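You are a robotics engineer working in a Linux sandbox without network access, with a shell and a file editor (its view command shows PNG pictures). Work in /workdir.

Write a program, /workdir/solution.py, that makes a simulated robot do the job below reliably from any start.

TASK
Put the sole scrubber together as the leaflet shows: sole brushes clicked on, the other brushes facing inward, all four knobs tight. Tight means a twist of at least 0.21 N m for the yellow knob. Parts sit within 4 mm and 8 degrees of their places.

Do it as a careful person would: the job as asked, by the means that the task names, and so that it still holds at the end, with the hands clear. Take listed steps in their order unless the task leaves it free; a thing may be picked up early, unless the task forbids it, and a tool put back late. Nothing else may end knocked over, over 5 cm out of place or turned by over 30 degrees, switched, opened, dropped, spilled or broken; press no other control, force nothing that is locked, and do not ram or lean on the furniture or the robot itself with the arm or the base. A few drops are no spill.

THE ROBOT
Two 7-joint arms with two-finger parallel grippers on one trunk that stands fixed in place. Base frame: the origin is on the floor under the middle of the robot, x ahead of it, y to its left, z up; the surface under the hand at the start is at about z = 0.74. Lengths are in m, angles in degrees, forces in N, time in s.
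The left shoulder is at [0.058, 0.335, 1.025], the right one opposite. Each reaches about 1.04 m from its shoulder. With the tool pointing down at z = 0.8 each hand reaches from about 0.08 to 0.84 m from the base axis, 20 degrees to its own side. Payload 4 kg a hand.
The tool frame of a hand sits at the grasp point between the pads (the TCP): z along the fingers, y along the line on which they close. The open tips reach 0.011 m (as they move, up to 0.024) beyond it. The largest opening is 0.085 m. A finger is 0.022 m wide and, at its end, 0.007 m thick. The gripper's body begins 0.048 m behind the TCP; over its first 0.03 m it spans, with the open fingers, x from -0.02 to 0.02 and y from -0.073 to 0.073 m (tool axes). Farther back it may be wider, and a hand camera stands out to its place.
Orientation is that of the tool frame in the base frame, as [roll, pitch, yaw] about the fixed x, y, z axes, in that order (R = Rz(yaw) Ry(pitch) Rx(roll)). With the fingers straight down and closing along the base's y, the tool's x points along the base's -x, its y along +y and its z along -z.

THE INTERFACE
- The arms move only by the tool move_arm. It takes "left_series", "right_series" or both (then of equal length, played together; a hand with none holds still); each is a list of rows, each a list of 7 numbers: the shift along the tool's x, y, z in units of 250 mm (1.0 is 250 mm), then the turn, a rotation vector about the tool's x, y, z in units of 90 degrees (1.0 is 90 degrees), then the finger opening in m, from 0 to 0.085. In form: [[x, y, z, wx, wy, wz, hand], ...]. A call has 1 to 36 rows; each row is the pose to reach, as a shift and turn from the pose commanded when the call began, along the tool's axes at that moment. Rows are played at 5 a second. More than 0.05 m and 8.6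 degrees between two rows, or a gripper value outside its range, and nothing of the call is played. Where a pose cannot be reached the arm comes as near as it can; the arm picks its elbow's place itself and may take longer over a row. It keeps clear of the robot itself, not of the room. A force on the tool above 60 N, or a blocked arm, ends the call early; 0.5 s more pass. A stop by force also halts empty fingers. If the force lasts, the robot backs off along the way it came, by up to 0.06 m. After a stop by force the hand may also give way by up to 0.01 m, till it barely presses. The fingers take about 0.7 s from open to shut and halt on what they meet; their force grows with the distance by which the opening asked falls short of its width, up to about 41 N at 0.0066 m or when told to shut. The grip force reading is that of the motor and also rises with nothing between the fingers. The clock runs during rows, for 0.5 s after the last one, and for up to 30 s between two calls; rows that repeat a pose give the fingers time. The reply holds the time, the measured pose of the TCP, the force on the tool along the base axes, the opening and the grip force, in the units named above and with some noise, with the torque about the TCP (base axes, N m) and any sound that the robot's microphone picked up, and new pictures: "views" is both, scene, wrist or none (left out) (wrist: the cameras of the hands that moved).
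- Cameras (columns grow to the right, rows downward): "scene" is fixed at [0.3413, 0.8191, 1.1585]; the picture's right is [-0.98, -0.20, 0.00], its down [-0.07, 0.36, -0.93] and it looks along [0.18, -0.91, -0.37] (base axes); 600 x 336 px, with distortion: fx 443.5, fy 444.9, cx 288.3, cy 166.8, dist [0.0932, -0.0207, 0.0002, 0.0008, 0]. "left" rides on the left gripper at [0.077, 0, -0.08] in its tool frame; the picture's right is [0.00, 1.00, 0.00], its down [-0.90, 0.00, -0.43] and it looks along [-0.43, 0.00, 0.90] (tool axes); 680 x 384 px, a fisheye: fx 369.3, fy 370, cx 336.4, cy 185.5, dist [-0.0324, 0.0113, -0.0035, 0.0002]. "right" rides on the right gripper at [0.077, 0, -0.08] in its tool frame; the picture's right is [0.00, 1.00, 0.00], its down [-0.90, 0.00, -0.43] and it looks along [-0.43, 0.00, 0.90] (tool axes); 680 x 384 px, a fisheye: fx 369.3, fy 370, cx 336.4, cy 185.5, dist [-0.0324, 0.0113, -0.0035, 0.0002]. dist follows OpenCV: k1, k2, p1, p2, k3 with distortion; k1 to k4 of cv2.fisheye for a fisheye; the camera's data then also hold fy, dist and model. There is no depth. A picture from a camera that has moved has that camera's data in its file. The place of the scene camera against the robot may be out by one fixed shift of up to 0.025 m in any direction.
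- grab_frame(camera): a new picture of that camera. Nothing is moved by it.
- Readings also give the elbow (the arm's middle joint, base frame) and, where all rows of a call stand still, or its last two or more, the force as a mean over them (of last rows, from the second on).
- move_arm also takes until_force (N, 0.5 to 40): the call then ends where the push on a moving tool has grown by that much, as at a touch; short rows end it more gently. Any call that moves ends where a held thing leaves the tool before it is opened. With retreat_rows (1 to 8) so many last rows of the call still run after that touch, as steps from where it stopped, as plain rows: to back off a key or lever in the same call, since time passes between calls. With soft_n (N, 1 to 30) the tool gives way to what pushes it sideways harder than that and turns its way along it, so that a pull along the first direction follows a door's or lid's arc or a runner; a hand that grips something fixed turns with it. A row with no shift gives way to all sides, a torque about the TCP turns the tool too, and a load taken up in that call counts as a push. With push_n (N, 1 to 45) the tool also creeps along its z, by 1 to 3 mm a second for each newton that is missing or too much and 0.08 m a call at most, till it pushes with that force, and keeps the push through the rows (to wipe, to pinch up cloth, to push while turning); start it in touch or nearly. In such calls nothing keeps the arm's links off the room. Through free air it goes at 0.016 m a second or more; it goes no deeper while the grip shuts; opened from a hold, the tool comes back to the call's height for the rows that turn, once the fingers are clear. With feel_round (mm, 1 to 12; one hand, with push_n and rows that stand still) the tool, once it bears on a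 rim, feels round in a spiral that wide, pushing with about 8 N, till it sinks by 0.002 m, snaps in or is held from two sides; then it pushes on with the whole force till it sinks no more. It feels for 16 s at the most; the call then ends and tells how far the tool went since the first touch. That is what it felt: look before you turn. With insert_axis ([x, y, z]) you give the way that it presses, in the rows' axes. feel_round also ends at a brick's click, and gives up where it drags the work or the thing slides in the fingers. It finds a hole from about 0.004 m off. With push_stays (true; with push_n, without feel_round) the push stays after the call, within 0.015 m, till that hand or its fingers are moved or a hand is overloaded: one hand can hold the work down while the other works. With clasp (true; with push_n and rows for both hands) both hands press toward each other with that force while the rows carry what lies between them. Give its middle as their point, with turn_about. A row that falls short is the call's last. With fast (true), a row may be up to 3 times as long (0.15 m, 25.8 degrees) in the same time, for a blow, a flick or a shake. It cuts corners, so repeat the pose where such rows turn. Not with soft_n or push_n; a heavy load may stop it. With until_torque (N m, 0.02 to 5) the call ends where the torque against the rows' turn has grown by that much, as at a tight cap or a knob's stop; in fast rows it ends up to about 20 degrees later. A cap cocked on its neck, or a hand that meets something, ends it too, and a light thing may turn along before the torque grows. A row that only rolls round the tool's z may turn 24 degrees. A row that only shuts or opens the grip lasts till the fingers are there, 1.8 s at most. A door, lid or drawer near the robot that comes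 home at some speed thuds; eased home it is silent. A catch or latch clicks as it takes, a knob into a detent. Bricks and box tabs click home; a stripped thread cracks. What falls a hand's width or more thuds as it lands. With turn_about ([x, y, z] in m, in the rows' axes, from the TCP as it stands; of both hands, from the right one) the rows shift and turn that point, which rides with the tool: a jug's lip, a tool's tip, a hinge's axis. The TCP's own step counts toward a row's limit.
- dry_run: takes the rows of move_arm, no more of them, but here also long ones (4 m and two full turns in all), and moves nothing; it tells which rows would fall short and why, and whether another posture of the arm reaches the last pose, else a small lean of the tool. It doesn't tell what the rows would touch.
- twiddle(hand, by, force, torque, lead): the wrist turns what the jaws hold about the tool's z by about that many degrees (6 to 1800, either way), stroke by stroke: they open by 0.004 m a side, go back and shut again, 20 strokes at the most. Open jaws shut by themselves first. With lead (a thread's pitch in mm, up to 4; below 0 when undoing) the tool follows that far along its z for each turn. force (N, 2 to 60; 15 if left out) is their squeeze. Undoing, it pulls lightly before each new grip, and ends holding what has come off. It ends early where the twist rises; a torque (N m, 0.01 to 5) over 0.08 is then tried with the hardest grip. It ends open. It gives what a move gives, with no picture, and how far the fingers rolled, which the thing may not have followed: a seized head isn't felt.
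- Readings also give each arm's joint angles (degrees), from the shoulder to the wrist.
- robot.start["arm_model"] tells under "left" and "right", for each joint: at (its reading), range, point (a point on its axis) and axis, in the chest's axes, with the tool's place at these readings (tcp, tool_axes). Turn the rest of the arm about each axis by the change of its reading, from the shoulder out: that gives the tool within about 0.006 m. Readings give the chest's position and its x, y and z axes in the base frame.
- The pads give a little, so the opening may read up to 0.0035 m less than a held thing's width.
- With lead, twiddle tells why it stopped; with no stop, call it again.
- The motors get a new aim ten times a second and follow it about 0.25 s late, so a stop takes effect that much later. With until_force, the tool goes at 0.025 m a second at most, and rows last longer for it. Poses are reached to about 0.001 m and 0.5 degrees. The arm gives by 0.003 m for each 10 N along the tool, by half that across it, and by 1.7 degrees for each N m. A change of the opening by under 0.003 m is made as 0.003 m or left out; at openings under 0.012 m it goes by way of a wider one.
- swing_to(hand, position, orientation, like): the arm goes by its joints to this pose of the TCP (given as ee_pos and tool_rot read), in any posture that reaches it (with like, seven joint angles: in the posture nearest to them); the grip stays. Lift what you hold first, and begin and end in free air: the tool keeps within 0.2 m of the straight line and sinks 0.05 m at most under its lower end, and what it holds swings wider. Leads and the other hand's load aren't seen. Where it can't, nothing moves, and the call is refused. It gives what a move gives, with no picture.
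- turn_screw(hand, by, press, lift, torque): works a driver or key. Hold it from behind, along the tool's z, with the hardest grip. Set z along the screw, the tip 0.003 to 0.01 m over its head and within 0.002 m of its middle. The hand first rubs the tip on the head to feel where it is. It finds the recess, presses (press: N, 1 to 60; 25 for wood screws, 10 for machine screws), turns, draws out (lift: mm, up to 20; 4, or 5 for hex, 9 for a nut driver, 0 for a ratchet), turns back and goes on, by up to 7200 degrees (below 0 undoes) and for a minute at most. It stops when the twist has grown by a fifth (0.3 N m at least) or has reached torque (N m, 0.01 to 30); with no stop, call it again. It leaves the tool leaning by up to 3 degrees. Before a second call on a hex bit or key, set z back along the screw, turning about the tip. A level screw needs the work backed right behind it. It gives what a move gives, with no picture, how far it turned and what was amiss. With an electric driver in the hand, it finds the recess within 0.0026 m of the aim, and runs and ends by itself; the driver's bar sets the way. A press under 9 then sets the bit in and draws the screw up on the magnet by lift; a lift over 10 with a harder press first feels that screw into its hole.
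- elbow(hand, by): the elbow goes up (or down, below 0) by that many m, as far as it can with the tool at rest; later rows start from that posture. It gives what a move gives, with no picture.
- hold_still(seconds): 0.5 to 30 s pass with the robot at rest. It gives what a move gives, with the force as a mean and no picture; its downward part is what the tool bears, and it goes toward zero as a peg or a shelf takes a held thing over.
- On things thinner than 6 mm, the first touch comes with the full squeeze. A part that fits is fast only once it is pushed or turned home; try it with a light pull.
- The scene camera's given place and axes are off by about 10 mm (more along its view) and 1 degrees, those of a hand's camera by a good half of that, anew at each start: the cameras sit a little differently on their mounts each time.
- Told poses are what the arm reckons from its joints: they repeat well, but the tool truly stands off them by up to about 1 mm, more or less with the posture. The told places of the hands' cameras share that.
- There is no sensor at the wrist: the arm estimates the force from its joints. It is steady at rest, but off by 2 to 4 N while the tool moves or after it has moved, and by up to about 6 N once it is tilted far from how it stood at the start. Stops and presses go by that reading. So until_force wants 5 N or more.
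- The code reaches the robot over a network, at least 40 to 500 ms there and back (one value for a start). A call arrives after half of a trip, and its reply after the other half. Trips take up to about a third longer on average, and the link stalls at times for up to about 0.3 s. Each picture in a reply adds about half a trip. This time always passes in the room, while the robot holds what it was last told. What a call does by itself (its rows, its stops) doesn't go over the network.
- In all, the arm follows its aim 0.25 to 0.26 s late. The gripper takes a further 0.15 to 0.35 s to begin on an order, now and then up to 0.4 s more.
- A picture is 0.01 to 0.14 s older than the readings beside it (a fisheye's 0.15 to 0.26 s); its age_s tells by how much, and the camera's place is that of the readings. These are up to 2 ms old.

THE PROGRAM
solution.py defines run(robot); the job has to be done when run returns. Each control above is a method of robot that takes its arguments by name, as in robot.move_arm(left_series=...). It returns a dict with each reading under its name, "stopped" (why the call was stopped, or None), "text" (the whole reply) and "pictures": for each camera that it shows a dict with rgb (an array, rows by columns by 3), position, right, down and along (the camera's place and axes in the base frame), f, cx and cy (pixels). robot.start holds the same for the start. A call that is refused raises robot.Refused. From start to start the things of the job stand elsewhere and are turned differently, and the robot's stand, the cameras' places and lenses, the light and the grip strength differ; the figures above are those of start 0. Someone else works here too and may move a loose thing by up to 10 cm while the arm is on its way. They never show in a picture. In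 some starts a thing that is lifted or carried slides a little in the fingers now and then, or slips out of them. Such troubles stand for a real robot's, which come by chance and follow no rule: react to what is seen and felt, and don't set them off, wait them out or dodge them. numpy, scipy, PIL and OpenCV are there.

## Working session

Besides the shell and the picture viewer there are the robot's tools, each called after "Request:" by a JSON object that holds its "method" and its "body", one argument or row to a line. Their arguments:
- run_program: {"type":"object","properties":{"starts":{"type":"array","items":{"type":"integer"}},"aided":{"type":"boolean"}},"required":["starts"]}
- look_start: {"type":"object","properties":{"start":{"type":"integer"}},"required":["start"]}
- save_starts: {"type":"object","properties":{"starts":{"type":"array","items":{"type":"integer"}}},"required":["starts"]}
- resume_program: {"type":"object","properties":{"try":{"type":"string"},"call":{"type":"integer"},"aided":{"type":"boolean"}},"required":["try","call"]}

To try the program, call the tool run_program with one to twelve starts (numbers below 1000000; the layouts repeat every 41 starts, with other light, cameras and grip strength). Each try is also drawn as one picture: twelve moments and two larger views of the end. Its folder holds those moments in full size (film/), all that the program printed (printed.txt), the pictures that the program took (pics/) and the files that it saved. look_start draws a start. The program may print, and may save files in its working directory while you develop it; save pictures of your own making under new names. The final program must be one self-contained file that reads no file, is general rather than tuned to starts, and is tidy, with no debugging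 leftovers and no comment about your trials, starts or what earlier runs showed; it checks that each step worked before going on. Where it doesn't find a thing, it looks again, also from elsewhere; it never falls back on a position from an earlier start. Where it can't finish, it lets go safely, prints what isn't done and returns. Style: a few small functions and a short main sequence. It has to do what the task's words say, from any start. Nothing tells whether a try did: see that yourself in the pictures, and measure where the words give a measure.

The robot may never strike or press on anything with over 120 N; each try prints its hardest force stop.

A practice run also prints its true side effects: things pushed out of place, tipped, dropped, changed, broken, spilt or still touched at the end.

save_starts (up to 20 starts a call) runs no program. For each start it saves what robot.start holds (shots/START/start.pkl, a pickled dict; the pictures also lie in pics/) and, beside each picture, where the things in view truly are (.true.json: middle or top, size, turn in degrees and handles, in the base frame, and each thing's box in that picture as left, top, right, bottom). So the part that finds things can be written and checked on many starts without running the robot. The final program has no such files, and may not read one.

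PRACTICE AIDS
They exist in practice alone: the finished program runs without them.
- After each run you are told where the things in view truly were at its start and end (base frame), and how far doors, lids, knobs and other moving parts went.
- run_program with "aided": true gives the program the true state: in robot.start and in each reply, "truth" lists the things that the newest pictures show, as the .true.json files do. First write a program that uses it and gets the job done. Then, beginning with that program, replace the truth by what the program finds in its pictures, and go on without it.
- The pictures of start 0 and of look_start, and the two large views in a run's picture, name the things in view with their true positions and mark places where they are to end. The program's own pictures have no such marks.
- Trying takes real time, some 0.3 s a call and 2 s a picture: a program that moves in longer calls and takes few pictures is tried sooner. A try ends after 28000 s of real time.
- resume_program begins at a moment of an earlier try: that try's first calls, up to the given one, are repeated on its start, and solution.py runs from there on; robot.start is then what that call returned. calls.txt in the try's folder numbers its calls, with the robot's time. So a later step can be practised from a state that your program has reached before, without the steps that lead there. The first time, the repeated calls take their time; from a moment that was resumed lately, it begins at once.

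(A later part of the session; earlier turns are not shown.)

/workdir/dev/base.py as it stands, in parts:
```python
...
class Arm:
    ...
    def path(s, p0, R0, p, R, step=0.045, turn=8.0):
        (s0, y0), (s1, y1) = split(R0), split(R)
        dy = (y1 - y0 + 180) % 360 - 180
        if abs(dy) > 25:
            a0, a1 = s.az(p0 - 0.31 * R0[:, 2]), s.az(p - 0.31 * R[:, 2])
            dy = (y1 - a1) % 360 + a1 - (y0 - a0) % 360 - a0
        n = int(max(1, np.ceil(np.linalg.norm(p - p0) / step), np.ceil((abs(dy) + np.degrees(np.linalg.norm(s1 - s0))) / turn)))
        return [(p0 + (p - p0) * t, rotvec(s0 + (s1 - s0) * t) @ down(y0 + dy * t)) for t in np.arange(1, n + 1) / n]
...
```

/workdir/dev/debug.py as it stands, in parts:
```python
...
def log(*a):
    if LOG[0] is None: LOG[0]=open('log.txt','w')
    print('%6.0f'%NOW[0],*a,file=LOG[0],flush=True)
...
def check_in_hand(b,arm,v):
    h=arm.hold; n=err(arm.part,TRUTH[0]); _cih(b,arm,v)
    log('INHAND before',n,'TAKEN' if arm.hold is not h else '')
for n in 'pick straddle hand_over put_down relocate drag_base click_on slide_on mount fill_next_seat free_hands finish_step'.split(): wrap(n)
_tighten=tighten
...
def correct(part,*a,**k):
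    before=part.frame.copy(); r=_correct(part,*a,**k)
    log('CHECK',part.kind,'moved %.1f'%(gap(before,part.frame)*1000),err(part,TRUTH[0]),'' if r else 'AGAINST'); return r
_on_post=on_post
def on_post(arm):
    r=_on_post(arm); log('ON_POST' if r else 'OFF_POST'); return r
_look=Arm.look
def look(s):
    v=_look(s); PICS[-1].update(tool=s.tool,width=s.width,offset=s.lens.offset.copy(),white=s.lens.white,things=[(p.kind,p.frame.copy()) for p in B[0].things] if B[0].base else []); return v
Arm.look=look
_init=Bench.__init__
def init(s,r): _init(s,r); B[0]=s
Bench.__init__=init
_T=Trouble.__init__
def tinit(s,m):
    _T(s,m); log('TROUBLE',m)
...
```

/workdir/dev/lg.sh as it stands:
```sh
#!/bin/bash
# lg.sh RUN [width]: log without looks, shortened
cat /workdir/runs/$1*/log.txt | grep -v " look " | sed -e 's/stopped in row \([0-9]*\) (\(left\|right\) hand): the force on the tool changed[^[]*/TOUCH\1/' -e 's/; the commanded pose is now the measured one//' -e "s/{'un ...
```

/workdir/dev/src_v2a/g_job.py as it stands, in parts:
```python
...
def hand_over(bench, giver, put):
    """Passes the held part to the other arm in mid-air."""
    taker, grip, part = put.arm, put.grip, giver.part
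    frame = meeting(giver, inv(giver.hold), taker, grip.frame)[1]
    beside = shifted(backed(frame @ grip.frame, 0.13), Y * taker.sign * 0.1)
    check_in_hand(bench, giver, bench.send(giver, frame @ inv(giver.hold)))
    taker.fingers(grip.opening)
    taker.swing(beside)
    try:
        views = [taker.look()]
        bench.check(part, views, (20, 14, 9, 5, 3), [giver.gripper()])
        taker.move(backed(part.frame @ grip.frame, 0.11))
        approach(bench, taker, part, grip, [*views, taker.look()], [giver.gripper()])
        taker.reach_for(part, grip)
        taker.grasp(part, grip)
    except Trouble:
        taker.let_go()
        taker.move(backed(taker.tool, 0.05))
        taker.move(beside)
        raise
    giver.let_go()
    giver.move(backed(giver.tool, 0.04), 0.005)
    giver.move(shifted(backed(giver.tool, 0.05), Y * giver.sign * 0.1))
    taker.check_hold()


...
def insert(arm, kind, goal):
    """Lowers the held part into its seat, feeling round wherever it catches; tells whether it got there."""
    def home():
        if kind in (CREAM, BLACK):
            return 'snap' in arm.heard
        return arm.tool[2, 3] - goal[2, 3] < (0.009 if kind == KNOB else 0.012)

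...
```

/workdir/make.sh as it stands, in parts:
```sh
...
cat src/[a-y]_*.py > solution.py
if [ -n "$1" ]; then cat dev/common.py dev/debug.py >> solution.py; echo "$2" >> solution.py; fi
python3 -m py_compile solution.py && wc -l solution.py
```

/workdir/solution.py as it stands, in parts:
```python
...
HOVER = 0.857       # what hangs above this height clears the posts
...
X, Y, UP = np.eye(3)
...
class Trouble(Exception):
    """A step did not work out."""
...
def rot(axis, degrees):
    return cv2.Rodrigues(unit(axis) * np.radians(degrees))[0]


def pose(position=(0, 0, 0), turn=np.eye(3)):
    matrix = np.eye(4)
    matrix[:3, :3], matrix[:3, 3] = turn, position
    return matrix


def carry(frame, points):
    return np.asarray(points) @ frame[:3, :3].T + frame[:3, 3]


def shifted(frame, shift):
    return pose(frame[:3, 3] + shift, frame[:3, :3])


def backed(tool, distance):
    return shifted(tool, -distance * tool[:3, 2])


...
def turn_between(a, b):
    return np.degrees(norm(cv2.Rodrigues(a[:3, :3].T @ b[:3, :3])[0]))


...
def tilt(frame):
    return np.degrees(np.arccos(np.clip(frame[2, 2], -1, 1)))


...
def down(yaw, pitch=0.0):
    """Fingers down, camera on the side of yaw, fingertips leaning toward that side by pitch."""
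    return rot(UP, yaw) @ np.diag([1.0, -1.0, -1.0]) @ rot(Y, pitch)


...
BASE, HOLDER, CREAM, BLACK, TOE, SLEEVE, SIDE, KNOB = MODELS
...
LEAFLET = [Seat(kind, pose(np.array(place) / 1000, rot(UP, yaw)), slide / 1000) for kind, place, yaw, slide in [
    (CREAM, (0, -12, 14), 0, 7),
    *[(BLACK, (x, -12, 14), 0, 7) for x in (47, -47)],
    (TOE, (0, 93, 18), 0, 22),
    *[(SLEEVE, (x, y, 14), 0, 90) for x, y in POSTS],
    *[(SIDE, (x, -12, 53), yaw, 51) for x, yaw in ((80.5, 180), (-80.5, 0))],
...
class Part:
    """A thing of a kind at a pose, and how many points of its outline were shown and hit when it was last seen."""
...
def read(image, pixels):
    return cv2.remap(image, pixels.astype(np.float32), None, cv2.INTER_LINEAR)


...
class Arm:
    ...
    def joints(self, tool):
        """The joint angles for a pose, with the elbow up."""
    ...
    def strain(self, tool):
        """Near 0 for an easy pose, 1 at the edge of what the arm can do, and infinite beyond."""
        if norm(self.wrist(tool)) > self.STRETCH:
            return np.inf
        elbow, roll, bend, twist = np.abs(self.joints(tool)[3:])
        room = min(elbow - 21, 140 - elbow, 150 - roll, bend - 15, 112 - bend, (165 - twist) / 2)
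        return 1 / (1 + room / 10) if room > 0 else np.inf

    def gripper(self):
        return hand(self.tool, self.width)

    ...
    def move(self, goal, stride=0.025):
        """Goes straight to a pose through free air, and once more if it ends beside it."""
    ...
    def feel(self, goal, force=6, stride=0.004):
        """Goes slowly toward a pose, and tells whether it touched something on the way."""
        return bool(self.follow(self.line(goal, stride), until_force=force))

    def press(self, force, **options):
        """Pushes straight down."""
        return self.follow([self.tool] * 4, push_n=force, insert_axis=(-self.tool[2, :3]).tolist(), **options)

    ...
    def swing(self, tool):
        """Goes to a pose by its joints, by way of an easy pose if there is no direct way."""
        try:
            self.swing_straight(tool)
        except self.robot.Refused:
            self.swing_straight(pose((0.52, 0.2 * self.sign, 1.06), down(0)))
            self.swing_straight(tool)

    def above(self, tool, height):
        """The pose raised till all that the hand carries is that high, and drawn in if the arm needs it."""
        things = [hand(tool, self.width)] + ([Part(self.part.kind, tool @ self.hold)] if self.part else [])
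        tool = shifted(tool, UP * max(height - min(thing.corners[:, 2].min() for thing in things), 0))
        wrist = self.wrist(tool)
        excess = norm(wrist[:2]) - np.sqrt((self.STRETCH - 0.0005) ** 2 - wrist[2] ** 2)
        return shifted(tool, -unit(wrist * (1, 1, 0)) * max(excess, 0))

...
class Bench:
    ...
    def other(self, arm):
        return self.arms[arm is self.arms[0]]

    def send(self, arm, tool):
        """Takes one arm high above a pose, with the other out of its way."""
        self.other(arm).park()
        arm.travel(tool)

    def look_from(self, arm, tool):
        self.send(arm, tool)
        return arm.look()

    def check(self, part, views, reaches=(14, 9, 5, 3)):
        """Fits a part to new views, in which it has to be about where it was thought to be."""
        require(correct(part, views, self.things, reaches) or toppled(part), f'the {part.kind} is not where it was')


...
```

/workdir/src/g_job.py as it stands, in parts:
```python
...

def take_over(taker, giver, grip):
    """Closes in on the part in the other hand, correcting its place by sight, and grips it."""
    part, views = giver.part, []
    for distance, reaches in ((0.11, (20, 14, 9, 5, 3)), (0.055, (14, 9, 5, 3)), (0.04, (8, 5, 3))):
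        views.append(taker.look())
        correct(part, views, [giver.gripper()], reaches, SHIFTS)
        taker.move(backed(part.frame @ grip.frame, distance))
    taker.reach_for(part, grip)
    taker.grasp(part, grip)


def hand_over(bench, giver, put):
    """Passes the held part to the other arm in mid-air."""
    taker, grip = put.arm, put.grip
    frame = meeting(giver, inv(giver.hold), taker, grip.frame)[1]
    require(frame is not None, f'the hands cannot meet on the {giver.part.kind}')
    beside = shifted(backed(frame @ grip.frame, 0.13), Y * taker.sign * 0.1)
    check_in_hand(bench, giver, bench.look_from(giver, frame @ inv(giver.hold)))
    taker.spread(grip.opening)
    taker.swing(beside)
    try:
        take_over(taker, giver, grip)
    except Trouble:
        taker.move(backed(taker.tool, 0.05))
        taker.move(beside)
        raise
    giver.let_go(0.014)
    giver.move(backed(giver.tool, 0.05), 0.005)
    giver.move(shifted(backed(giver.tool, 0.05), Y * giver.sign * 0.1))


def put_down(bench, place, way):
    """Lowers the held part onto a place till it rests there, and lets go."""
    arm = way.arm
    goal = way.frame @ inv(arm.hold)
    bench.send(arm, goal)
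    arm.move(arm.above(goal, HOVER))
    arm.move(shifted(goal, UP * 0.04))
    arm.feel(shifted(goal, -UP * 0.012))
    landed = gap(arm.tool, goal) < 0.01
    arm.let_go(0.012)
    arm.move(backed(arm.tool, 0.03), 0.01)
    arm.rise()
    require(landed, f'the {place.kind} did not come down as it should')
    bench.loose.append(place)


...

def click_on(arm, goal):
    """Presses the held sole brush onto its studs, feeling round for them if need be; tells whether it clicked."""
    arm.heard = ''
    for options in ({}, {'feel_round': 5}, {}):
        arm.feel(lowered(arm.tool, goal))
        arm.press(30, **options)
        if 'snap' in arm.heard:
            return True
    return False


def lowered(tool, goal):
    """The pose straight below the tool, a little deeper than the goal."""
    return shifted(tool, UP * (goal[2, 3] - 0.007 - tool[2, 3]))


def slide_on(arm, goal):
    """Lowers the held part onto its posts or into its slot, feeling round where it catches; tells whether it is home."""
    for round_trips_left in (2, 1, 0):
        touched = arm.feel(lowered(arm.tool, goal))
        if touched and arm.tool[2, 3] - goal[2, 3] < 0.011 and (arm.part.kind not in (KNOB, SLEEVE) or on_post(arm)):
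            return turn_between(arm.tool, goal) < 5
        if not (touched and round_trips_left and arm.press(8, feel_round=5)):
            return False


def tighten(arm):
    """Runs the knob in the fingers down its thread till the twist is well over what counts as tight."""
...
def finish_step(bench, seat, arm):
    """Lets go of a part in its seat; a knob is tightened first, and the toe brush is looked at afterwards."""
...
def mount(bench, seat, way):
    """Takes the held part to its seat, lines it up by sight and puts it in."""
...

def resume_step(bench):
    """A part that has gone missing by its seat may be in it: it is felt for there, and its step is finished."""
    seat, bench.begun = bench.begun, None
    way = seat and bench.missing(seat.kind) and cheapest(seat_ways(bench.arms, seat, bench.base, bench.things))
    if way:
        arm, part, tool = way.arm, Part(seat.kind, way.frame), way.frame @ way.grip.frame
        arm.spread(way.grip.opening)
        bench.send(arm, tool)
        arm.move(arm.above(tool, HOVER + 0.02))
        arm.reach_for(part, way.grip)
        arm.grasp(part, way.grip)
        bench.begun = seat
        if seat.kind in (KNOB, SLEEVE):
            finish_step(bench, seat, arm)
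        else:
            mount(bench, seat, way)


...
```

```bash
cd /workdir && sed -n 37,47p dev/src_v1/g_job.py; sed -n 155,210p dev/src_v1/g_job.py; for r in 022_start0 023_start0 023_start21 024_start1 024_start10 024_start11 024_start13 024_start14 024_start24 024_start29 024_start3 024_start5 024_start9; do echo "== $r"; dev/lg.sh ${r}/ 150 2>/dev/null | head -0;  grep -v " look " runs/$r/log.txt | awk '/mount toe/{f=1} f&&/fill_next|TROUBLE/{exit} f' | grep -v "swing" | grep -E "INHAND|until_force|push_n|TROUBLE" | sed -e 's/stopped in row \([0-9]*\) (\(left\|right\) hand): the force on the tool changed[^[]*/TOUCH\1/' -e 's/  */ /g' | cut -c1-140; done 2>&1 | head -90
```

```text
def check_in_hand(bench, arm, view):
    """Notes it if the held part has slid or pivoted between the pads."""
    part, (x, y, z) = arm.part, arm.tool[:3, :3].T
    if part.kind != SLEEVE:
        seen = Part(part.kind, part.frame)
        seen.freedom = np.c_[np.r_[x, 0 * x], np.r_[z, 0 * z], np.r_[0 * y, y]][:, :3 if part.kind == TOE else 1]
        fit([seen], [view], [thing for thing in bench.things if thing is not part], (40, 30, 20, 12, 7, 4, 3))
        if seen.match > 0.5 and (norm(seen.middle - part.middle) > 0.002 or turn_between(seen.frame, part.frame) > 3):
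            part.frame, arm.hold = seen.frame, inv(arm.tool) @ seen.frame
        return seen

def insert(arm, kind, goal):
    """Lowers the held part into its seat, feeling round wherever it catches; tells whether it got there."""
    def home():
        if kind in (CREAM, BLACK):
            return 'snap' in arm.heard
        return arm.tool[2, 3] - goal[2, 3] < (0.009 if kind == KNOB else 0.012)

    arm.heard = ''
    for _ in range(3):
        arm.feel(shifted(arm.tool, UP * (goal[2, 3] - 0.006 - arm.tool[2, 3])))
        if home() or not arm.press(30 if kind in (CREAM, BLACK) else 8, feel_round=5) or home():
            break
    return home()


def tighten(arm):
    """Runs the held knob down its thread till the twist is well over what counts as tight."""
    start, arm.part = arm.tool, None
    for _ in range(3):
        stopped = arm.call('twiddle', hand=arm.side, by=1440, force=15, torque=0.45, lead=1.25)
        arm.opening = arm.width
        if 'torque asked for' in (stopped or ''):
            return require(start[2, 3] - arm.tool[2, 3] > 0.003, 'a knob is stuck near the top of its thread')
    raise Trouble('a knob does not get tight')


def mount(bench, seat, way):
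    """Takes the held part to its seat, lines it up by sight and puts it in."""
    arm, part, place = way.arm, way.arm.part, inv(bench.base.frame) @ way.frame

    def goal(height=0.0):
        return shifted(bench.base.frame @ place @ inv(arm.hold), UP * height)

    overview = bench.send(arm, goal())
    bench.check(bench.base, [overview])
    arm.move(arm.above(goal(), HOVER))
    for _ in range(3):
        arm.move(goal(seat.slide + 0.014))
        arm.check_hold()
        view = arm.look()
        check_in_hand(bench, arm, view)
        bench.check(bench.base, [overview, view], (8, 5, 3))
        arm.move(goal(seat.slide + 0.01))
        if insert(arm, seat.kind, goal()):
            break
    else:
        raise Trouble(f'the {seat.kind} does not go into its place')
    if seat.kind == KNOB:
        tighten(arm)
    else:
        arm.let_go()
    bench.loose.remove(part)
    bench.filled.append(seat)
    arm.rise()


== 022_start0
grep: runs/022_start0/log.txt: No such file or directory
== 023_start0
 269 INHAND before -1.1,-0.1,-0.4 y0 t-5 m0.91/399 | seen -1.1,-0.2,0.2 y0 t-3 m0.48/98 2.0 
 273 #124 move_ r {'until_force': 6} [0.6478, -0.0415, 0.8554] [180, 30, -92] w 0.0319 F [0, 0, -2] TOUCH7
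 276 #125 move_ r {'push_n': 8, 'feel_round': 5} [0.646, -0.0431, 0.8418] [-180, 30, -93] w 0.0319 F [0, 0, 0] stopped in row 4 (right hand)
== 023_start21
 321 INHAND before -0.9,-1.0,1.2 y-1 t-3 m0.83/242 | seen -0.8,3.7,-11.7 y-1 t-2 m0.37/91 0.3 
 325 #133 move_ r {'until_force': 6} [0.6618, -0.0718, 0.8388] [180, 0, -91] w 0.0319 F [-1, -3, -2] TOUCH11
== 024_start1
 442 INHAND before -1.3,-0.2,-1.0 y-0 t-1 m0.89/343 | seen -1.8,-0.4,-2.5 y-0 t1 m0.93/85 2.0 
 446 #190 move_ l {'until_force': 6} [0.5756, -0.0712, 0.8377] [-180, -31, 23] w 0.032 F [-2, 2, 1] TOUCH11
== 024_start10
== 024_start11
 526 INHAND before -0.2,1.7,-0.9 y-0 t-3 m0.93/229 | seen -0.3,0.8,0.7 y-0 t-2 m0.88/50 1.2 
 530 #215 move_ r {'until_force': 6} [0.7289, -0.0334, 0.8614] [-180, -30, 86] w 0.0319 F [-2, 1, 2] TOUCH6
 541 #216 move_ r {'push_n': 8, 'feel_round': 5} [0.7256, -0.0343, 0.8377] [179, -32, 87] w 0.0319 F [-2, 3, 4] stopped in row 4 (right hand
== 024_start13
 375 INHAND before -0.8,-0.4,1.5 y0 t-3 m0.89/392 | seen -0.9,1.4,0.1 y0 t-1 m0.63/117 2.0 TAKEN
 378 #155 move_ r {'until_force': 6} [0.7262, -0.1181, 0.8428] [180, 29, -88] w 0.0319 F [-1, 0, 3] TOUCH10
== 024_start14
 600 INHAND before 0.5,-1.1,0.4 y1 t-3 m0.85/395 | seen 0.3,1.3,-0.3 y1 t0 m0.58/126 2.9 TAKEN
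 602 #244 move_ r {'until_force': 6} [0.7184, 0.0279, 0.8617] [-180, 39, -87] w 0.0319 F [0, 2, 3] TOUCH5
 608 #245 move_ r {'push_n': 8, 'feel_round': 5} [0.7192, 0.0291, 0.8399] [179, 40, -87] w 0.0319 F [-2, 2, 3] stopped in row 4 (right hand)
== 024_start24
 356 INHAND before -1.8,-2.9,1.5 y0 t-1 m0.81/390 | seen -2.0,0.4,2.6 y0 t3 m0.84/117 3.6 TAKEN
 359 #135 move_ l {'until_force': 6} [0.6579, 0.0371, 0.8611] [-180, 33, 95] w 0.032 F [-2, 0, 0] TOUCH4
 366 #136 move_ l {'push_n': 8, 'feel_round': 5} [0.6548, 0.0408, 0.8405] [178, 42, 93] w 0.032 F [-1, 0, 1] stopped in row 4 (left hand): i
== 024_start29
 721 INHAND before 0.1,1.2,3.5 y0 t-4 m0.77/399 | seen 0.2,-1.5,2.0 y0 t-0 m0.62/113 4.2 TAKEN
 724 #386 move_ l {'until_force': 6} [0.7385, 0.0065, 0.8438] [179, 39, 91] w 0.0321 F [0, -1, 3] TOUCH11
== 024_start3
 328 INHAND before -0.7,-0.5,2.2 y0 t-3 m0.88/393 | seen -0.7,-0.1,1.0 y0 t-2 m0.68/110 0.6 
 331 #142 move_ r {'until_force': 6} [0.7123, -0.0585, 0.8595] [180, 30, -90] w 0.032 F [-2, -1, 1] TOUCH6
 335 #143 move_ r {'push_n': 8, 'feel_round': 5} [0.7106, -0.0597, 0.8436] [-180, 29, -90] w 0.032 F [-2, -1, 1] stopped in row 4 (right han
== 024_start5
 693 INHAND before -0.2,0.3,2.1 y-1 t-7 m0.82/255 | seen -0.3,-3.9,0.4 y-1 t-3 m0.46/105 4.1 
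 696 #307 move_ l {'until_force': 6} [0.7387, 0.0357, 0.857] [180, 30, 90] w 0.032 F [-1, 2, 1] TOUCH6
 713 #308 move_ l {'push_n': 8, 'feel_round': 5} [0.7385, 0.0424, 0.8517] [-180, 31, 89] w 0.032 F [-4, 1, 9] ['the left tool went since the
 715 INHAND before -1.0,2.3,1.7 y-0 t-12 m0.82/255 | seen -1.0,-2.0,0.9 y-0 t-4 m0.48/105 7.6 
 719 #313 move_ l {'until_force': 6} [0.7386, 0.036, 0.8538] [-180, 30, 90] w 0.032 F [0, 2, 3] TOUCH7
 736 #314 move_ l {'push_n': 8, 'feel_round': 5} [0.7372, 0.0461, 0.8502] [179, 31, 89] w 0.032 F [-5, -1, 10] ['the left tool went since th
 738 INHAND before -1.3,3.7,1.6 y-0 t-14 m0.82/255 | seen -1.3,-1.1,1.1 y-1 t-5 m0.58/101 10.2 TAKEN
 741 #319 move_ l {'until_force': 6} [0.7382, 0.0331, 0.8595] [-180, 20, 90] w 0.032 F [-1, 1, 2] TOUCH6
 754 #320 move_ l {'push_n': 8, 'feel_round': 5} [0.7351, 0.0384, 0.8453] [178, 18, 89] w 0.032 F [-1, 0, 1] stopped in row 4 (left hand): i
== 024_start9
 594 INHAND before -0.3,1.8,1.0 y0 t-2 m0.73/392 | seen -0.7,12.5,-2.8 y0 t3 m0.35/120 4.8 
 598 #222 move_ r {'until_force': 6} [0.6989, -0.1596, 0.8416] [-180, 30, -88] w 0.0321 F [1, 5, 1] TOUCH10
```

```bash
cd /workdir && cat dev/common.py; dev/lg.sh 028_start23 170 | awk '/mount toe/{f=1} f' | head -60
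```

```text
np.set_printoptions(precision=4,suppress=True,linewidth=200)
def kind_of(name):
    for k in MODELS:
        if k in name and 'leaflet' not in name: return k
LOCAL={BASE:(0,0,.052),CREAM:(0,0,.018),BLACK:(0,0,.018),TOE:(0,-.010,.0425),SLEEVE:(0,0,.0195),SIDE:(0,0,.02),KNOB:(0,0,.01),HOLDER:(0,0,.013)}
def true_part(t):
    R=rot(UP,t['yaw']+30*(t['kind']==KNOB))@rot(X,t['tilt'] if t['kind']==TOE else 0)
    return Part(t['kind'],pose(np.array(t['centre'])-R@LOCAL[t['kind']],R))
def error(p,T):
    c=carry(p.frame,LOCAL[p.kind]); S=[t for t in T if kind_of(t['name'])==p.kind]
    if not S: return np.full(3,np.nan),np.nan,np.nan
    t=min(S,key=lambda t:np.linalg.norm(t['centre']-c)); per=PERIOD.get(p.kind,360)
    dy=(heading(p.frame)-t['yaw']-30*(p.kind==KNOB)+per/2)%per-per/2
    return (c-t['centre'])*1000, (0 if p.kind==SLEEVE else dy), tilt(p.frame)-t['tilt']
def err(p,T):
    e,y,t=error(p,T); return '%.1f,%.1f,%.1f y%.0f t%.0f m%.2f/%d'%(*e,y,t,p.match,p.shown)
def overlay(v,parts,z=3,reach=4):
    im=cv2.resize(v.picture['rgb'][...,::-1],None,fx=z,fy=z,interpolation=cv2.INTER_CUBIC)
    m=cv2.resize(v.free,None,fx=z,fy=z)<.5; im[m]=im[m]//2+40
    for p in parts:
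        P,N,M=edge_misses(v,p,parts,reach); U=v.pixels(P)
        for u,n,m in zip(U,N,M):
            cv2.circle(im,tuple(np.round((u+.5)*z-.5).astype(int)),1,(0,255,0) if abs(m)<2 else (0,0,255),-1)
    return im
 398 mount toe brush
 405 #181 swing r [0.7198, -0.0978, 1.0087] [180, -20, 87] w 0.032 F [0, 2, -1] 
 405 CHECK base moved 1.4 1.7,-0.8,0.0 y-0 t0 m0.54/220 
 407 #183 r [0.7314, -0.0962, 0.9367] [180, -20, 87] w 0.032 F [-2, 2, 1] 
 408 #184 r [0.7317, -0.0964, 0.874] [-180, -20, 87] w 0.032 F [-1, 2, 0] 
 408 CHECK toe brush moved 10.0 -0.3,4.1,1.2 y-0 t9 m0.69/77 
 408 INHAND before -0.5,1.0,3.2 y-0 t0 m0.76/124 TAKEN
 408 CHECK base moved 0.2 1.9,-0.7,0.0 y0 t0 m0.58/109 
 410 #186 r [0.7323, -0.093, 0.8768] [180, -11, 87] w 0.032 F [0, 1, 0] 
 410 slide_on right
 412 #187 r uf6 [0.7311, -0.0925, 0.8614] [-180, -11, 87] w 0.032 F [-2, 0, 2] TOUCH6
 427 #188 r {'push_n': 8, 'feel_round': 5} [0.7268, -0.0826, 0.8582] [179, -11, 87] w 0.032 F [0, 2, 9] ['the right tool went since the first touch: [-0.0038, 0.0098, -0.
 429 #189 r [0.7264, -0.0851, 0.8729] [179, -11, 87] w 0.032 F [2, -1, -2] 
 430 #190 r [0.7251, -0.0809, 0.8801] [180, -11, 87] w 0.032 F [0, 0, -1] 
 431 #191 r [0.7256, -0.093, 0.8819] [180, -11, 87] w 0.032 F [0, 1, 0] 
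 431 CHECK toe brush moved 1.5 -1.5,5.0,0.1 y-0 t-12 m0.71/73 
 431 INHAND before -1.4,5.5,1.2 y-0 t-13 m0.76/124 
 431 CHECK base moved 0.1 1.8,-0.6,0.0 y-0 t0 m0.50/110 
 433 #193 r [0.7264, -0.0928, 0.8776] [180, -11, 87] w 0.032 F [0, 1, -1] 
 433 slide_on right
 435 #194 r uf6 [0.7275, -0.092, 0.8605] [180, -11, 87] w 0.032 F [1, 0, 2] TOUCH7
 452 #195 r {'push_n': 8, 'feel_round': 5} [0.7289, -0.0952, 0.8607] [179, -12, 88] w 0.032 F [1, 6, 7] ['the right tool went since the first touch: [0.0019, -0.0032, 0.0
 454 #196 r [0.7288, -0.1018, 0.8735] [180, -11, 88] w 0.032 F [3, 2, 0] 
 455 #197 r [0.728, -0.0947, 0.8813] [180, -12, 89] w 0.032 F [0, 0, 0] 
 457 #198 r [0.7288, -0.0926, 0.8813] [180, -11, 87] w 0.032 F [0, 0, -1] 
 457 CHECK toe brush moved 3.5 -0.2,5.0,-0.8 y-0 t-12 m0.70/79 
 457 INHAND before -0.2,6.1,1.8 y-0 t-14 m0.76/124 TAKEN
 457 CHECK base moved 0.1 2.0,-0.6,0.0 y-0 t0 m0.50/111 
 458 #200 r [0.7287, -0.0926, 0.8785] [-180, -12, 87] w 0.032 F [0, 2, 0] 
 458 slide_on right
 461 #201 r uf6 [0.7295, -0.0922, 0.8601] [-180, -12, 87] w 0.032 F [0, 2, 1] TOUCH7
 478 #202 r {'push_n': 8, 'feel_round': 5} [0.7278, -0.0867, 0.858] [180, -12, 86] w 0.032 F [0, 0, 8] ['the right tool went since the first touch: [-0.0014, 0.0051, -0.0
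 480 #203 r [0.7268, -0.0869, 0.8767] [180, -12, 86] w 0.032 F [3, 0, -2] 
 481 #204 r [0.7267, -0.0868, 0.8819] [-180, -12, 86] w 0.032 F [-1, 1, 0] 
 481 TROUBLE the toe brush does not go into its place
 481 free_hands
 483 #205 r [0.7239, -0.0873, 0.9472] [-180, -12, 86] w 0.032 F [0, 2, 0] 
 484 #206 r [0.6965, -0.0949, 1.0182] [-180, -12, 86] w 0.032 F [1, 1, 0] 
 484 put_down toe brush
 487 #207 swing r [0.5539, 0.1663, 1.0189] [180, -12, 90] w 0.032 F [0, 0, 0] 
 489 #208 r [0.5569, 0.1681, 0.9461] [-180, -12, 90] w 0.032 F [0, 0, 2] 
 491 #209 r [0.5569, 0.168, 0.8715] [-180, -13, 90] w 0.032 F [1, 0, 0] 
 494 #210 r uf6 [0.5579, 0.1685, 0.8385] [180, -13, 90] w 0.032 F [0, 1, 2] TOUCH11
 495 #211 r [0.5577, 0.1684, 0.8385] [180, -12, 90] w 0.044 F [0, 0, 1] 
 497 #212 r [0.5572, 0.1617, 0.8686] [-180, -12, 90] w 0.044 F [-1, 1, 1] ['heard: thud, thud']
 498 #213 r [0.5573, 0.1615, 0.8794] [-180, -12, 90] w 0.044 F [0, 0, 1] ['heard: thud, thud']
 500 #214 r [0.5573, 0.1616, 0.9537] [-180, -12, 90] w 0.044 F [-1, 1, 2] 
 500 take_stock
 501 #215 l [0.3598, 0.4998, 1.1] [-180, 0, 30] w 0.0851 F [0, 0, 0] 
 503 #216 r [0.5573, 0.1616, 0.9534] [-180, -12, 90] w 0.0851 F [0, 1, 2] 
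 507 #217 swing r [0.3598, -0.5005, 1.1] [-180, 0, -30] w 0.0851 F [1, 1, 1] 
 510 #218 swing l [0.4697, 0.2495, 1.0599] [180, -25, 0] w 0.0851 F [-1, 0, 0] 
 513 #220 swing l [0.6607, 0.2495, 1.0598] [180, -25, 0] w 0.0851 F [1, -1, 0] 
 519 #222 swing l [0.6202, 0.0399, 0.9999] [-180, -20, -90] w 0.0851 F [-1, -2, 1] 
 530 #224 swing l [0.56, -0.0001, 1.0198] [-180, -10, 75] w 0.0851 F [0, 1, -1] 
 537 #226 swing l [0.3598, 0.5001, 1.1003] [-180, 0, 30] w 0.0851 F [0, 0, 1] 
 540 #227 swing r [0.4696, -0.2495, 1.0603] [180, -25, 0] w 0.0851 F [2, 0, 0] 
 542 #229 swing r [0.6607, -0.2498, 1.0597] [180, -25, 0] w 0.0851 F [0, 0, 1] 
 548 #231 swing r [0.6202, -0.0401, 1.0002] [180, -20, 90] w 0.0851 F [0, 2, 1] 
 559 #233 swing r [0.5604, -0.0002, 1.0198] [180, -10, -75] w 0.0851 F [1, -1, 0] 
```

```bash
cd /workdir && dev/lg.sh 028_start7 200 | awk '/mount sleeve/{f=1} f' | head -44
```

```text
 581 mount sleeve
 584 #238 swing r [0.5669, -0.1726, 0.9751] [180, 0, -30] w 0.0209 F [0, 0, 0] 
 584 CHECK base moved 0.7 1.0,1.8,0.0 y-0 t0 m0.89/187 
 586 #240 r [0.5671, -0.1731, 0.901] [-180, 0, -31] w 0.0209 F [-1, 0, -1] 
 588 #241 r [0.5665, -0.172, 0.903] [180, 0, -30] w 0.0209 F [-2, -1, -1] 
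 588 INHAND before -0.5,0.0,-0.1 y0 t0 m1.00/12 
 588 CHECK base moved 0.1 0.8,1.8,0.0 y-0 t0 m0.77/149 
 590 #243 r [0.5675, -0.173, 0.8985] [180, 0, -30] w 0.0209 F [-1, 0, 1] 
 590 slide_on right
 596 #244 r uf6 [0.5667, -0.1732, 0.7987] [180, 0, -30] w 0.0209 F [0, -1, 1] TOUCH27
 598 #245 r uf6 [0.5668, -0.1734, 0.7987] [180, 0, -30] w 0.0209 F [-1, 0, 0] TOUCH6
 601 #246 r uf6 [0.5655, -0.1733, 0.7987] [-180, 0, -30] w 0.0209 F [1, -1, 0] TOUCH7
 602 #247 r [0.5656, -0.1735, 0.7987] [-180, 0, -30] w 0.0209 F [0, -1, 1] 
 602 ON_POST
 602 finish_step sleeve right
 604 #248 r [0.5656, -0.1735, 0.7987] [-180, 0, -30] w 0.0295 F [0, 0, 1] 
 606 #249 r [0.5664, -0.1729, 0.8806] [-180, 0, -30] w 0.0295 F [0, 0, 0] 
 607 #250 r [0.5664, -0.1728, 0.9536] [-180, 0, -30] w 0.0295 F [1, 0, -1] 
 607 fill_next_seat
 607 CHOSE sleeve [ 0.436 -0.044 0.759] left p0 left p0 cost 1.9
 607 pick sleeve
 610 #251 l [0.3604, 0.4999, 1.1002] [180, 0, 30] w 0.0299 F [3, -1, 0] 
 613 #252 swing r [0.3598, -0.4998, 1.0997] [-180, 0, -30] w 0.0295 F [0, 1, 1] 
 618 #253 swing l [0.4362, -0.0445, 0.9531] [-180, 0, 0] w 0.0299 F [2, -1, 0] 
 618 CHECK sleeve moved 0.3 -0.7,0.6,0.5 y0 t0 m1.00/12 
 620 #255 l [0.4361, -0.044, 0.8807] [-180, 0, 0] w 0.0299 F [3, -1, 0] 
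 622 #256 l [0.4361, -0.0452, 0.8395] [-180, 0, 0] w 0.0299 F [1, -1, 1] 
 622 CHECK sleeve moved 0.1 -0.7,0.6,0.5 y0 t0 m1.00/12 
 623 #258 l [0.4362, -0.0446, 0.825] [180, 0, 0] w 0.0299 F [0, -1, 1] 
 627 #259 l uf6 [0.436, -0.0435, 0.784] [180, 0, 0] w 0.0299 F [1, 2, 0] 
 628 #260 l [0.4363, -0.044, 0.7849] [180, 0, 0] w 0.0209 F [1, 2, 0] 
 630 #261 l [0.4365, -0.0441, 0.9019] [180, 0, 0] w 0.0209 F [3, 1, -1] 
 632 #262 l [0.4364, -0.0442, 0.9753] [180, 0, 0] w 0.0209 F [1, -1, -1] 
 632 mount sleeve
 638 #263 swing l [0.5673, 0.0161, 0.975] [-180, 0, -90] w 0.0209 F [2, -1, -1] 
 638 CHECK base moved 1.4 -0.2,0.9,0.0 y-0 t0 m0.98/114 
 641 #265 l [0.5658, 0.0152, 0.902] [-180, 0, -90] w 0.0209 F [0, -1, 0] 
 642 #266 l [0.5671, 0.0158, 0.903] [180, 0, -91] w 0.0209 F [1, -2, -1] 
 642 INHAND before -0.0,-0.3,-0.4 y0 t-1 m1.00/12 
 642 CHECK base moved 0.1 -0.1,0.8,0.0 y-0 t0 m0.93/114 
 644 #268 l [0.5655, 0.0163, 0.8989] [-180, 0, -90] w 0.0209 F [2, -1, 1] 
 644 slide_on left
 650 #269 l uf6 [0.5663, 0.0155, 0.7986] [-180, 0, -90] w 0.0209 F [2, -2, 2] TOUCH27
 653 #270 l uf6 [0.5664, 0.014, 0.7987] [-180, 0, -90] w 0.0209 F [1, 4, 1] 
```

```bash
cd /workdir && for r in 024_start1 024_start3 024_start13; do echo "== $r"; grep -v " look " runs/$r/log.txt | awk '/mount knob/{f=1} /fill_next/{f=0} f' | grep -E "INHAND|until_force|push_n|TROUBLE|twidd" | sed -e 's/stopped in row \([0-9]*\) (\(left\|right\) hand): the force on the tool changed[^[]*/TOUCH\1/' -e 's/  */ /g' | cut -c1-210; done 2>&1 | head -60; grep -n "look r" runs/028_start23/log.txt | awk '$2>=400 && $2<=460'
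```

```text
== 024_start1
 728 INHAND before 0.4,-0.6,-0.6 y1 t-1 m1.00/100 | seen 0.1,0.1,-0.6 y1 t-1 m0.94/34 0.0 
 731 #334 move_ r {'until_force': 6} [0.4694, 0.0433, 0.8693] [-180, 0, 113] w 0.0284 F [2, 0, 1] TOUCH6
 739 #335 twidd r {'by': 120} [0.4684, 0.0441, 0.8687] [-180, 0, -7] w 0.0428 F [0, 0, -1] ['fingers rolled: 120.0', 'strokes: 2']
 766 INHAND before -1.2,0.4,-3.9 y0 t0 m1.00/100 | seen -1.8,1.8,-3.9 y0 t0 m0.74/34 0.0 
 770 #355 move_ l {'until_force': 6} [0.508, -0.0514, 0.8654] [180, 0, -68] w 0.0284 F [1, 1, -3] TOUCH6
 777 #356 twidd l {'by': 120} [0.5067, -0.0525, 0.8686] [-180, 0, 173] w 0.0424 F [-2, 0, 1] ['fingers rolled: 120.0', 'strokes: 2']
 802 INHAND before -0.9,0.0,-0.2 y0 t-1 m1.00/100 | seen -0.7,-0.5,-0.2 y0 t-1 m1.00/36 0.0 
 804 #374 move_ l {'until_force': 6} [0.6425, 0.1157, 0.8717] [-180, 0, -68] w 0.0288 F [-2, 0, 0] TOUCH6
 811 #375 move_ l {'push_n': 8, 'feel_round': 5} [0.6415, 0.1163, 0.8687] [-180, 0, -68] w 0.0288 F [-2, 1, 0] stopped in row 4 (left hand): it sank and bears again, or is held from two sides; the commanded pos
 819 #376 twidd l {'by': 120} [0.6415, 0.1163, 0.8684] [-180, 0, 172] w 0.0428 F [-2, 0, 1] ['fingers rolled: 120.0', 'strokes: 2']
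 856 INHAND before -1.5,0.5,-4.1 y-0 t0 m0.99/100 | seen -2.0,1.7,-4.1 y-0 t0 m0.74/34 0.0 
 860 #394 move_ l {'until_force': 6} [0.6811, 0.0215, 0.8668] [180, 0, -68] w 0.0284 F [-1, 0, 1] TOUCH7
 867 #395 twidd l {'by': 120} [0.6831, 0.0201, 0.8663] [-180, 0, 172] w 0.0424 F [-1, 2, 1] ['fingers rolled: 120.0', 'strokes: 2']
== 024_start3
 614 INHAND before 0.3,-0.5,0.4 y-0 t0 m1.00/100 | seen 0.8,-0.5,0.4 y-0 t0 m1.00/34 0.0 
 617 #285 move_ l {'until_force': 6} [0.5639, 0.0736, 0.8697] [180, 0, 0] w 0.0284 F [-1, -3, -2] TOUCH5
 625 #286 twidd l {'by': 120} [0.5647, 0.0742, 0.8713] [180, 0, -120] w 0.0423 F [-1, -2, 0] ['fingers rolled: 120.0', 'strokes: 2']
 656 INHAND before -0.1,-0.1,-0.1 y-1 t0 m1.00/100 | seen -0.3,-0.1,-0.1 y-1 t0 m1.00/34 0.0 
 659 #306 move_ r {'until_force': 6} [0.5639, -0.1138, 0.8692] [180, 0, 0] w 0.0284 F [-2, 1, 2] TOUCH6
 667 #307 twidd r {'by': 120} [0.5638, -0.1139, 0.8687] [180, 0, -120] w 0.0423 F [-1, 0, -2] ['fingers rolled: 120.0', 'strokes: 2']
 697 INHAND before -0.9,0.2,0.2 y0 t0 m1.00/100 | seen -0.2,0.2,0.2 y0 t0 m0.91/34 0.0 
 700 #325 move_ r {'until_force': 6} [0.6675, -0.1138, 0.8688] [180, 0, 0] w 0.0284 F [1, 2, 0] TOUCH6
 708 #326 twidd r {'by': 120} [0.6675, -0.1146, 0.8685] [-180, 0, -120] w 0.0423 F [1, -2, -2] ['fingers rolled: 120.0', 'strokes: 2']
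 771 INHAND before -1.7,-0.4,-0.1 y-0 t-1 m1.00/100 | seen 0.4,-0.4,-0.1 y-0 t-1 m0.97/34 0.0 TAKEN
 774 #361 move_ l {'until_force': 6} [0.6666, 0.0737, 0.869] [180, 0, 0] w 0.0284 F [4, -5, 0] TOUCH6
 782 #362 twidd l {'by': 120} [0.6681, 0.0747, 0.8688] [-180, 0, -120] w 0.0423 F [1, -2, 0] ['fingers rolled: 120.0', 'strokes: 2']
== 024_start13
 662 INHAND before -0.3,0.1,-0.6 y-1 t0 m1.00/100 | seen 0.4,0.1,-0.6 y-1 t0 m0.97/34 0.0 
 665 #302 move_ l {'until_force': 6} [0.5726, 0.0056, 0.8691] [-180, 0, 3] w 0.0283 F [-2, 3, -4] TOUCH6
 673 #303 twidd l {'by': 120} [0.5742, 0.0046, 0.8778] [-180, 0, -117] w 0.0435 F [-1, 1, 0] ['fingers rolled: 120.0', 'strokes: 2']
 703 INHAND before -0.6,0.6,0.5 y-0 t0 m1.00/100 | seen 0.9,0.7,0.5 y-0 t0 m0.85/34 0.0 
 706 #322 move_ r {'until_force': 6} [0.583, -0.183, 0.8718] [-180, 0, 3] w 0.0283 F [-1, -1, 2] TOUCH5
 712 #323 move_ r {'push_n': 8, 'feel_round': 5} [0.5825, -0.1822, 0.8694] [180, 0, 3] w 0.0283 F [0, 0, 3] stopped in row 4 (right hand): it sank and bears again, or is held from two sides; the commanded pose 
 720 #324 twidd r {'by': 120} [0.584, -0.1825, 0.8684] [180, 0, -117] w 0.0435 F [-1, -1, 1] ['fingers rolled: 120.0', 'strokes: 2']
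 744 INHAND before 0.2,-0.1,-0.9 y0 t0 m1.00/100 | seen -0.4,-0.2,-0.9 y0 t0 m0.88/34 0.0 
 747 #343 move_ r {'until_force': 6} [0.6874, -0.1763, 0.8695] [-180, 0, 3] w 0.0283 F [1, 0, 2] TOUCH6
 755 #344 twidd r {'by': 120} [0.6861, -0.1774, 0.8692] [-180, 0, -117] w 0.0435 F [0, 0, 0] ['fingers rolled: 120.0', 'strokes: 2']
 825 INHAND before 0.9,-0.2,-0.1 y1 t0 m0.97/100 | seen -0.1,-0.2,-0.1 y1 t0 m0.94/34 0.0 
 828 #381 move_ l {'until_force': 6} [0.6764, 0.0116, 0.8693] [-180, 0, -176] w 0.0283 F [-4, 3, 0] TOUCH5
 849 #382 twidd l {'by': 120} [0.6757, 0.0114, 0.869] [180, 0, -176] w 0.0435 F [0, 1, 0] ['fingers rolled: 120.0', 'strokes: 2']
263:   405    #182 look r pic33
267:   408    #185 look r pic34
278:   431    #192 look r pic35
289:   457    #199 look r pic36
```

```bash
cd /workdir && cp -r src dev/src_v2a && python3 - <<'EOF'
import re
p='src/g_job.py'; s=open(p).read()
old=s[s.index('def check_in_hand'):s.index('def take_over')]
new='''def check_in_hand(bench, arm, view):
    """Notes it if the held part has slid between the pads or, as only the other hand's camera shows, pivoted."""
    part, (x, y, z) = arm.part, arm.tool[:3, :3].T
    seen, slides = Part(part.kind, part.frame), np.c_[np.r_[x, 0 * x], np.r_[z, 0 * z], np.r_[0 * y, y]]
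    freedom, others = (slides[:, :1], []) if view.lens is arm.lens else (slides, [arm.gripper()])
    if part.kind != SLEEVE:
        correct(seen, [view], bench.things + others, (40, 30, 20, 12, 7, 4, 3), freedom)
    if norm(seen.middle - part.middle) > 0.002 or turn_between(seen.frame, part.frame) > 1.5:
        part.frame, arm.hold = seen.frame, inv(arm.tool) @ seen.frame


def show(bench, arm):
    """Holds a brush before the other hand's camera, to see how it lies between the pads."""
    if arm.part.kind not in (KNOB, SLEEVE):
        viewer = bench.other(arm)
        bench.send(arm, pose((0.52, 0.05 * arm.sign, 1.0), rot(X, -40 * arm.sign) @ down(0)))
        viewer.swing(backed(pose(arm.part.middle - X * 0.02, rot(X, 50 * arm.sign) @ down(0)), 0.18))
        check_in_hand(bench, arm, viewer.look())


'''
s=s.replace(old,new)
s=s.replace('''    taker, grip = put.arm, put.grip
    frame = meeting''','''    taker, grip = put.arm, put.grip
    show(bench, giver)
    frame = meeting''')
s=s.replace('''    check_in_hand(bench, giver, bench.look_from(giver, frame @ inv(giver.hold)))
''','''    bench.send(giver, frame @ inv(giver.hold))
''')
s=s.replace('''    arm = way.arm
    goal = way.frame @ inv(arm.hold)
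''','''    arm = way.arm
    show(bench, arm)
    goal = way.frame @ inv(arm.hold)
''')
old=s[s.index('def on_post'):s.index('def click_on')]
new='''def on_post(arm):
    """Whether the held knob is caught from both sides, as it is on a post; it ends midway between them."""
    start, stops = arm.tool, []
    for side in (0.009, -0.009):
        arm.feel(shifted(start, start[:3, 0] * side), stride=0.002)
        stops.append(arm.tool[:3, 3])
    arm.move(pose(np.mean(stops, 0), start[:3, :3]), 0.002)
    return norm(stops[0] - stops[1]) < 0.006 and tilt(arm.tool) > 175


'''
s=s.replace(old,new)
old=s[s.index('def slide_on'):s.index('def tighten')]
new='''def slide_on(arm, goal):
    """Lowers the held part onto its posts or into its slot, feeling round where it catches; tells whether it is home."""
    for searches_left in (2, 1, 0):
        touched, height = arm.feel(lowered(arm.tool, goal)), arm.tool[2, 3]
        if touched and height - goal[2, 3] < 0.011 and (arm.part.kind != KNOB or on_post(arm)):
            return True
        if not (touched and searches_left and (arm.press(8, feel_round=5) or arm.tool[2, 3] < height - 0.02)):
            return False


'''
s=s.replace(old,new)
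old=s[s.index('def mount'):s.index('def resume_step')]
new='''def mount(bench, seat, way):
    """Takes the held part to its seat, lines it up by sight and puts it in."""
    arm, place = way.arm, inv(bench.base.frame) @ way.frame

    def goal(height=0.0):
        return shifted(bench.base.frame @ place @ inv(arm.hold), UP * height)

    for attempt in range(4):
        if attempt or seat.kind == TOE:
            show(bench, arm)
        overview = bench.look_from(arm, goal())
        bench.check(bench.base, [overview])
        bench.begun = seat
        arm.move(arm.above(goal(), HOVER))
        arm.move(goal(seat.slide + 0.014))
        view = arm.look()
        check_in_hand(bench, arm, view)
        bench.check(bench.base, [overview, view], (8, 5, 3))
        arm.move(goal(seat.slide + 0.01))
        if (click_on if seat.kind in (CREAM, BLACK) else slide_on)(arm, goal()):
            return finish_step(bench, seat, arm)
        arm.move(shifted(arm.tool, UP * (goal(seat.slide + 0.014) - arm.tool)[2, 3]), 0.01)
    raise Trouble(f'the {seat.kind} does not go into its place')


'''
s=s.replace(old,new)
open(p,'w').write(s)
p='dev/debug.py'; s=open(p).read()
s=s.replace("for n in 'pick straddle","for n in 'show pick straddle")
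s=s.replace('''_on_post=on_post''','''_slide_on=slide_on
def slide_on(arm,goal):
    r=_slide_on(arm,goal); log('SLID',arm.part.kind,r,((arm.tool-goal)[:3,3]*1000).round(1),'turn %.1f'%turn_between(arm.tool,goal)); return r
def first(kind):
    L=[s for s in LEAFLET if s.kind==kind]; LEAFLET[:]=L+[s for s in LEAFLET if s.kind!=kind]
_on_post=on_post''')
open(p,'w').write(s)
EOF
cat make.sh; ./make.sh && python3 - <<'EOF'
import sys; sys.path.insert(0,'/workdir')
from solution import *
class R: start={'left_tool_rot':[180,0,0],'right_tool_rot':[180,0,0],'left_ee_pos':[0,0,0],'right_ee_pos':[0,0,0],'left_grip_width':0,'right_grip_width':0,'text':''}
L,Rr=Arm(R,'left'),Arm(R,'right')
for a,b in((L,Rr),(Rr,L)):
    t=pose((0.52,0.05*a.sign,1.0),rot(X,-40*a.sign)@down(0)); m=carry(t,(0,0,.04))
    v=backed(pose(m-X*.02,rot(X,50*a.sign)@down(0)),.18)
    print(a.strain(t),a.joints(t).round(),b.strain(v),b.joints(v).round(),v[:3,3])
EOF
```

```text
#!/bin/bash
# make.sh [dev]  -> solution.py
cd /workdir
cat src/[a-y]_*.py > solution.py
if [ -n "$1" ]; then cat dev/common.py dev/debug.py >> solution.py; echo "$2" >> solution.py; fi
python3 -m py_compile solution.py && wc -l solution.py
1410 solution.py
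0.17973260710020558 [ 11.  28.   0.  93. -46.  61.  14.] 0.21660312379907395 [ -2.  22.   0.  93. -52.  76.  21.] [ 0.5        -0.1135995   1.08505999]
0.17973260710020558 [ 11.  28.   0.  93. -46.  61.  14.] 0.21660312379907395 [ -2.  22.   0.  93. -52.  76.  21.] [0.5        0.1135995  1.08505999]
```

```bash
cd /workdir && ./make.sh dev "first(TOE); ATTEMPTS=2; STOP[0]=lambda n,b:n=='fill_next_seat'"
```

```text
1527 solution.py
```

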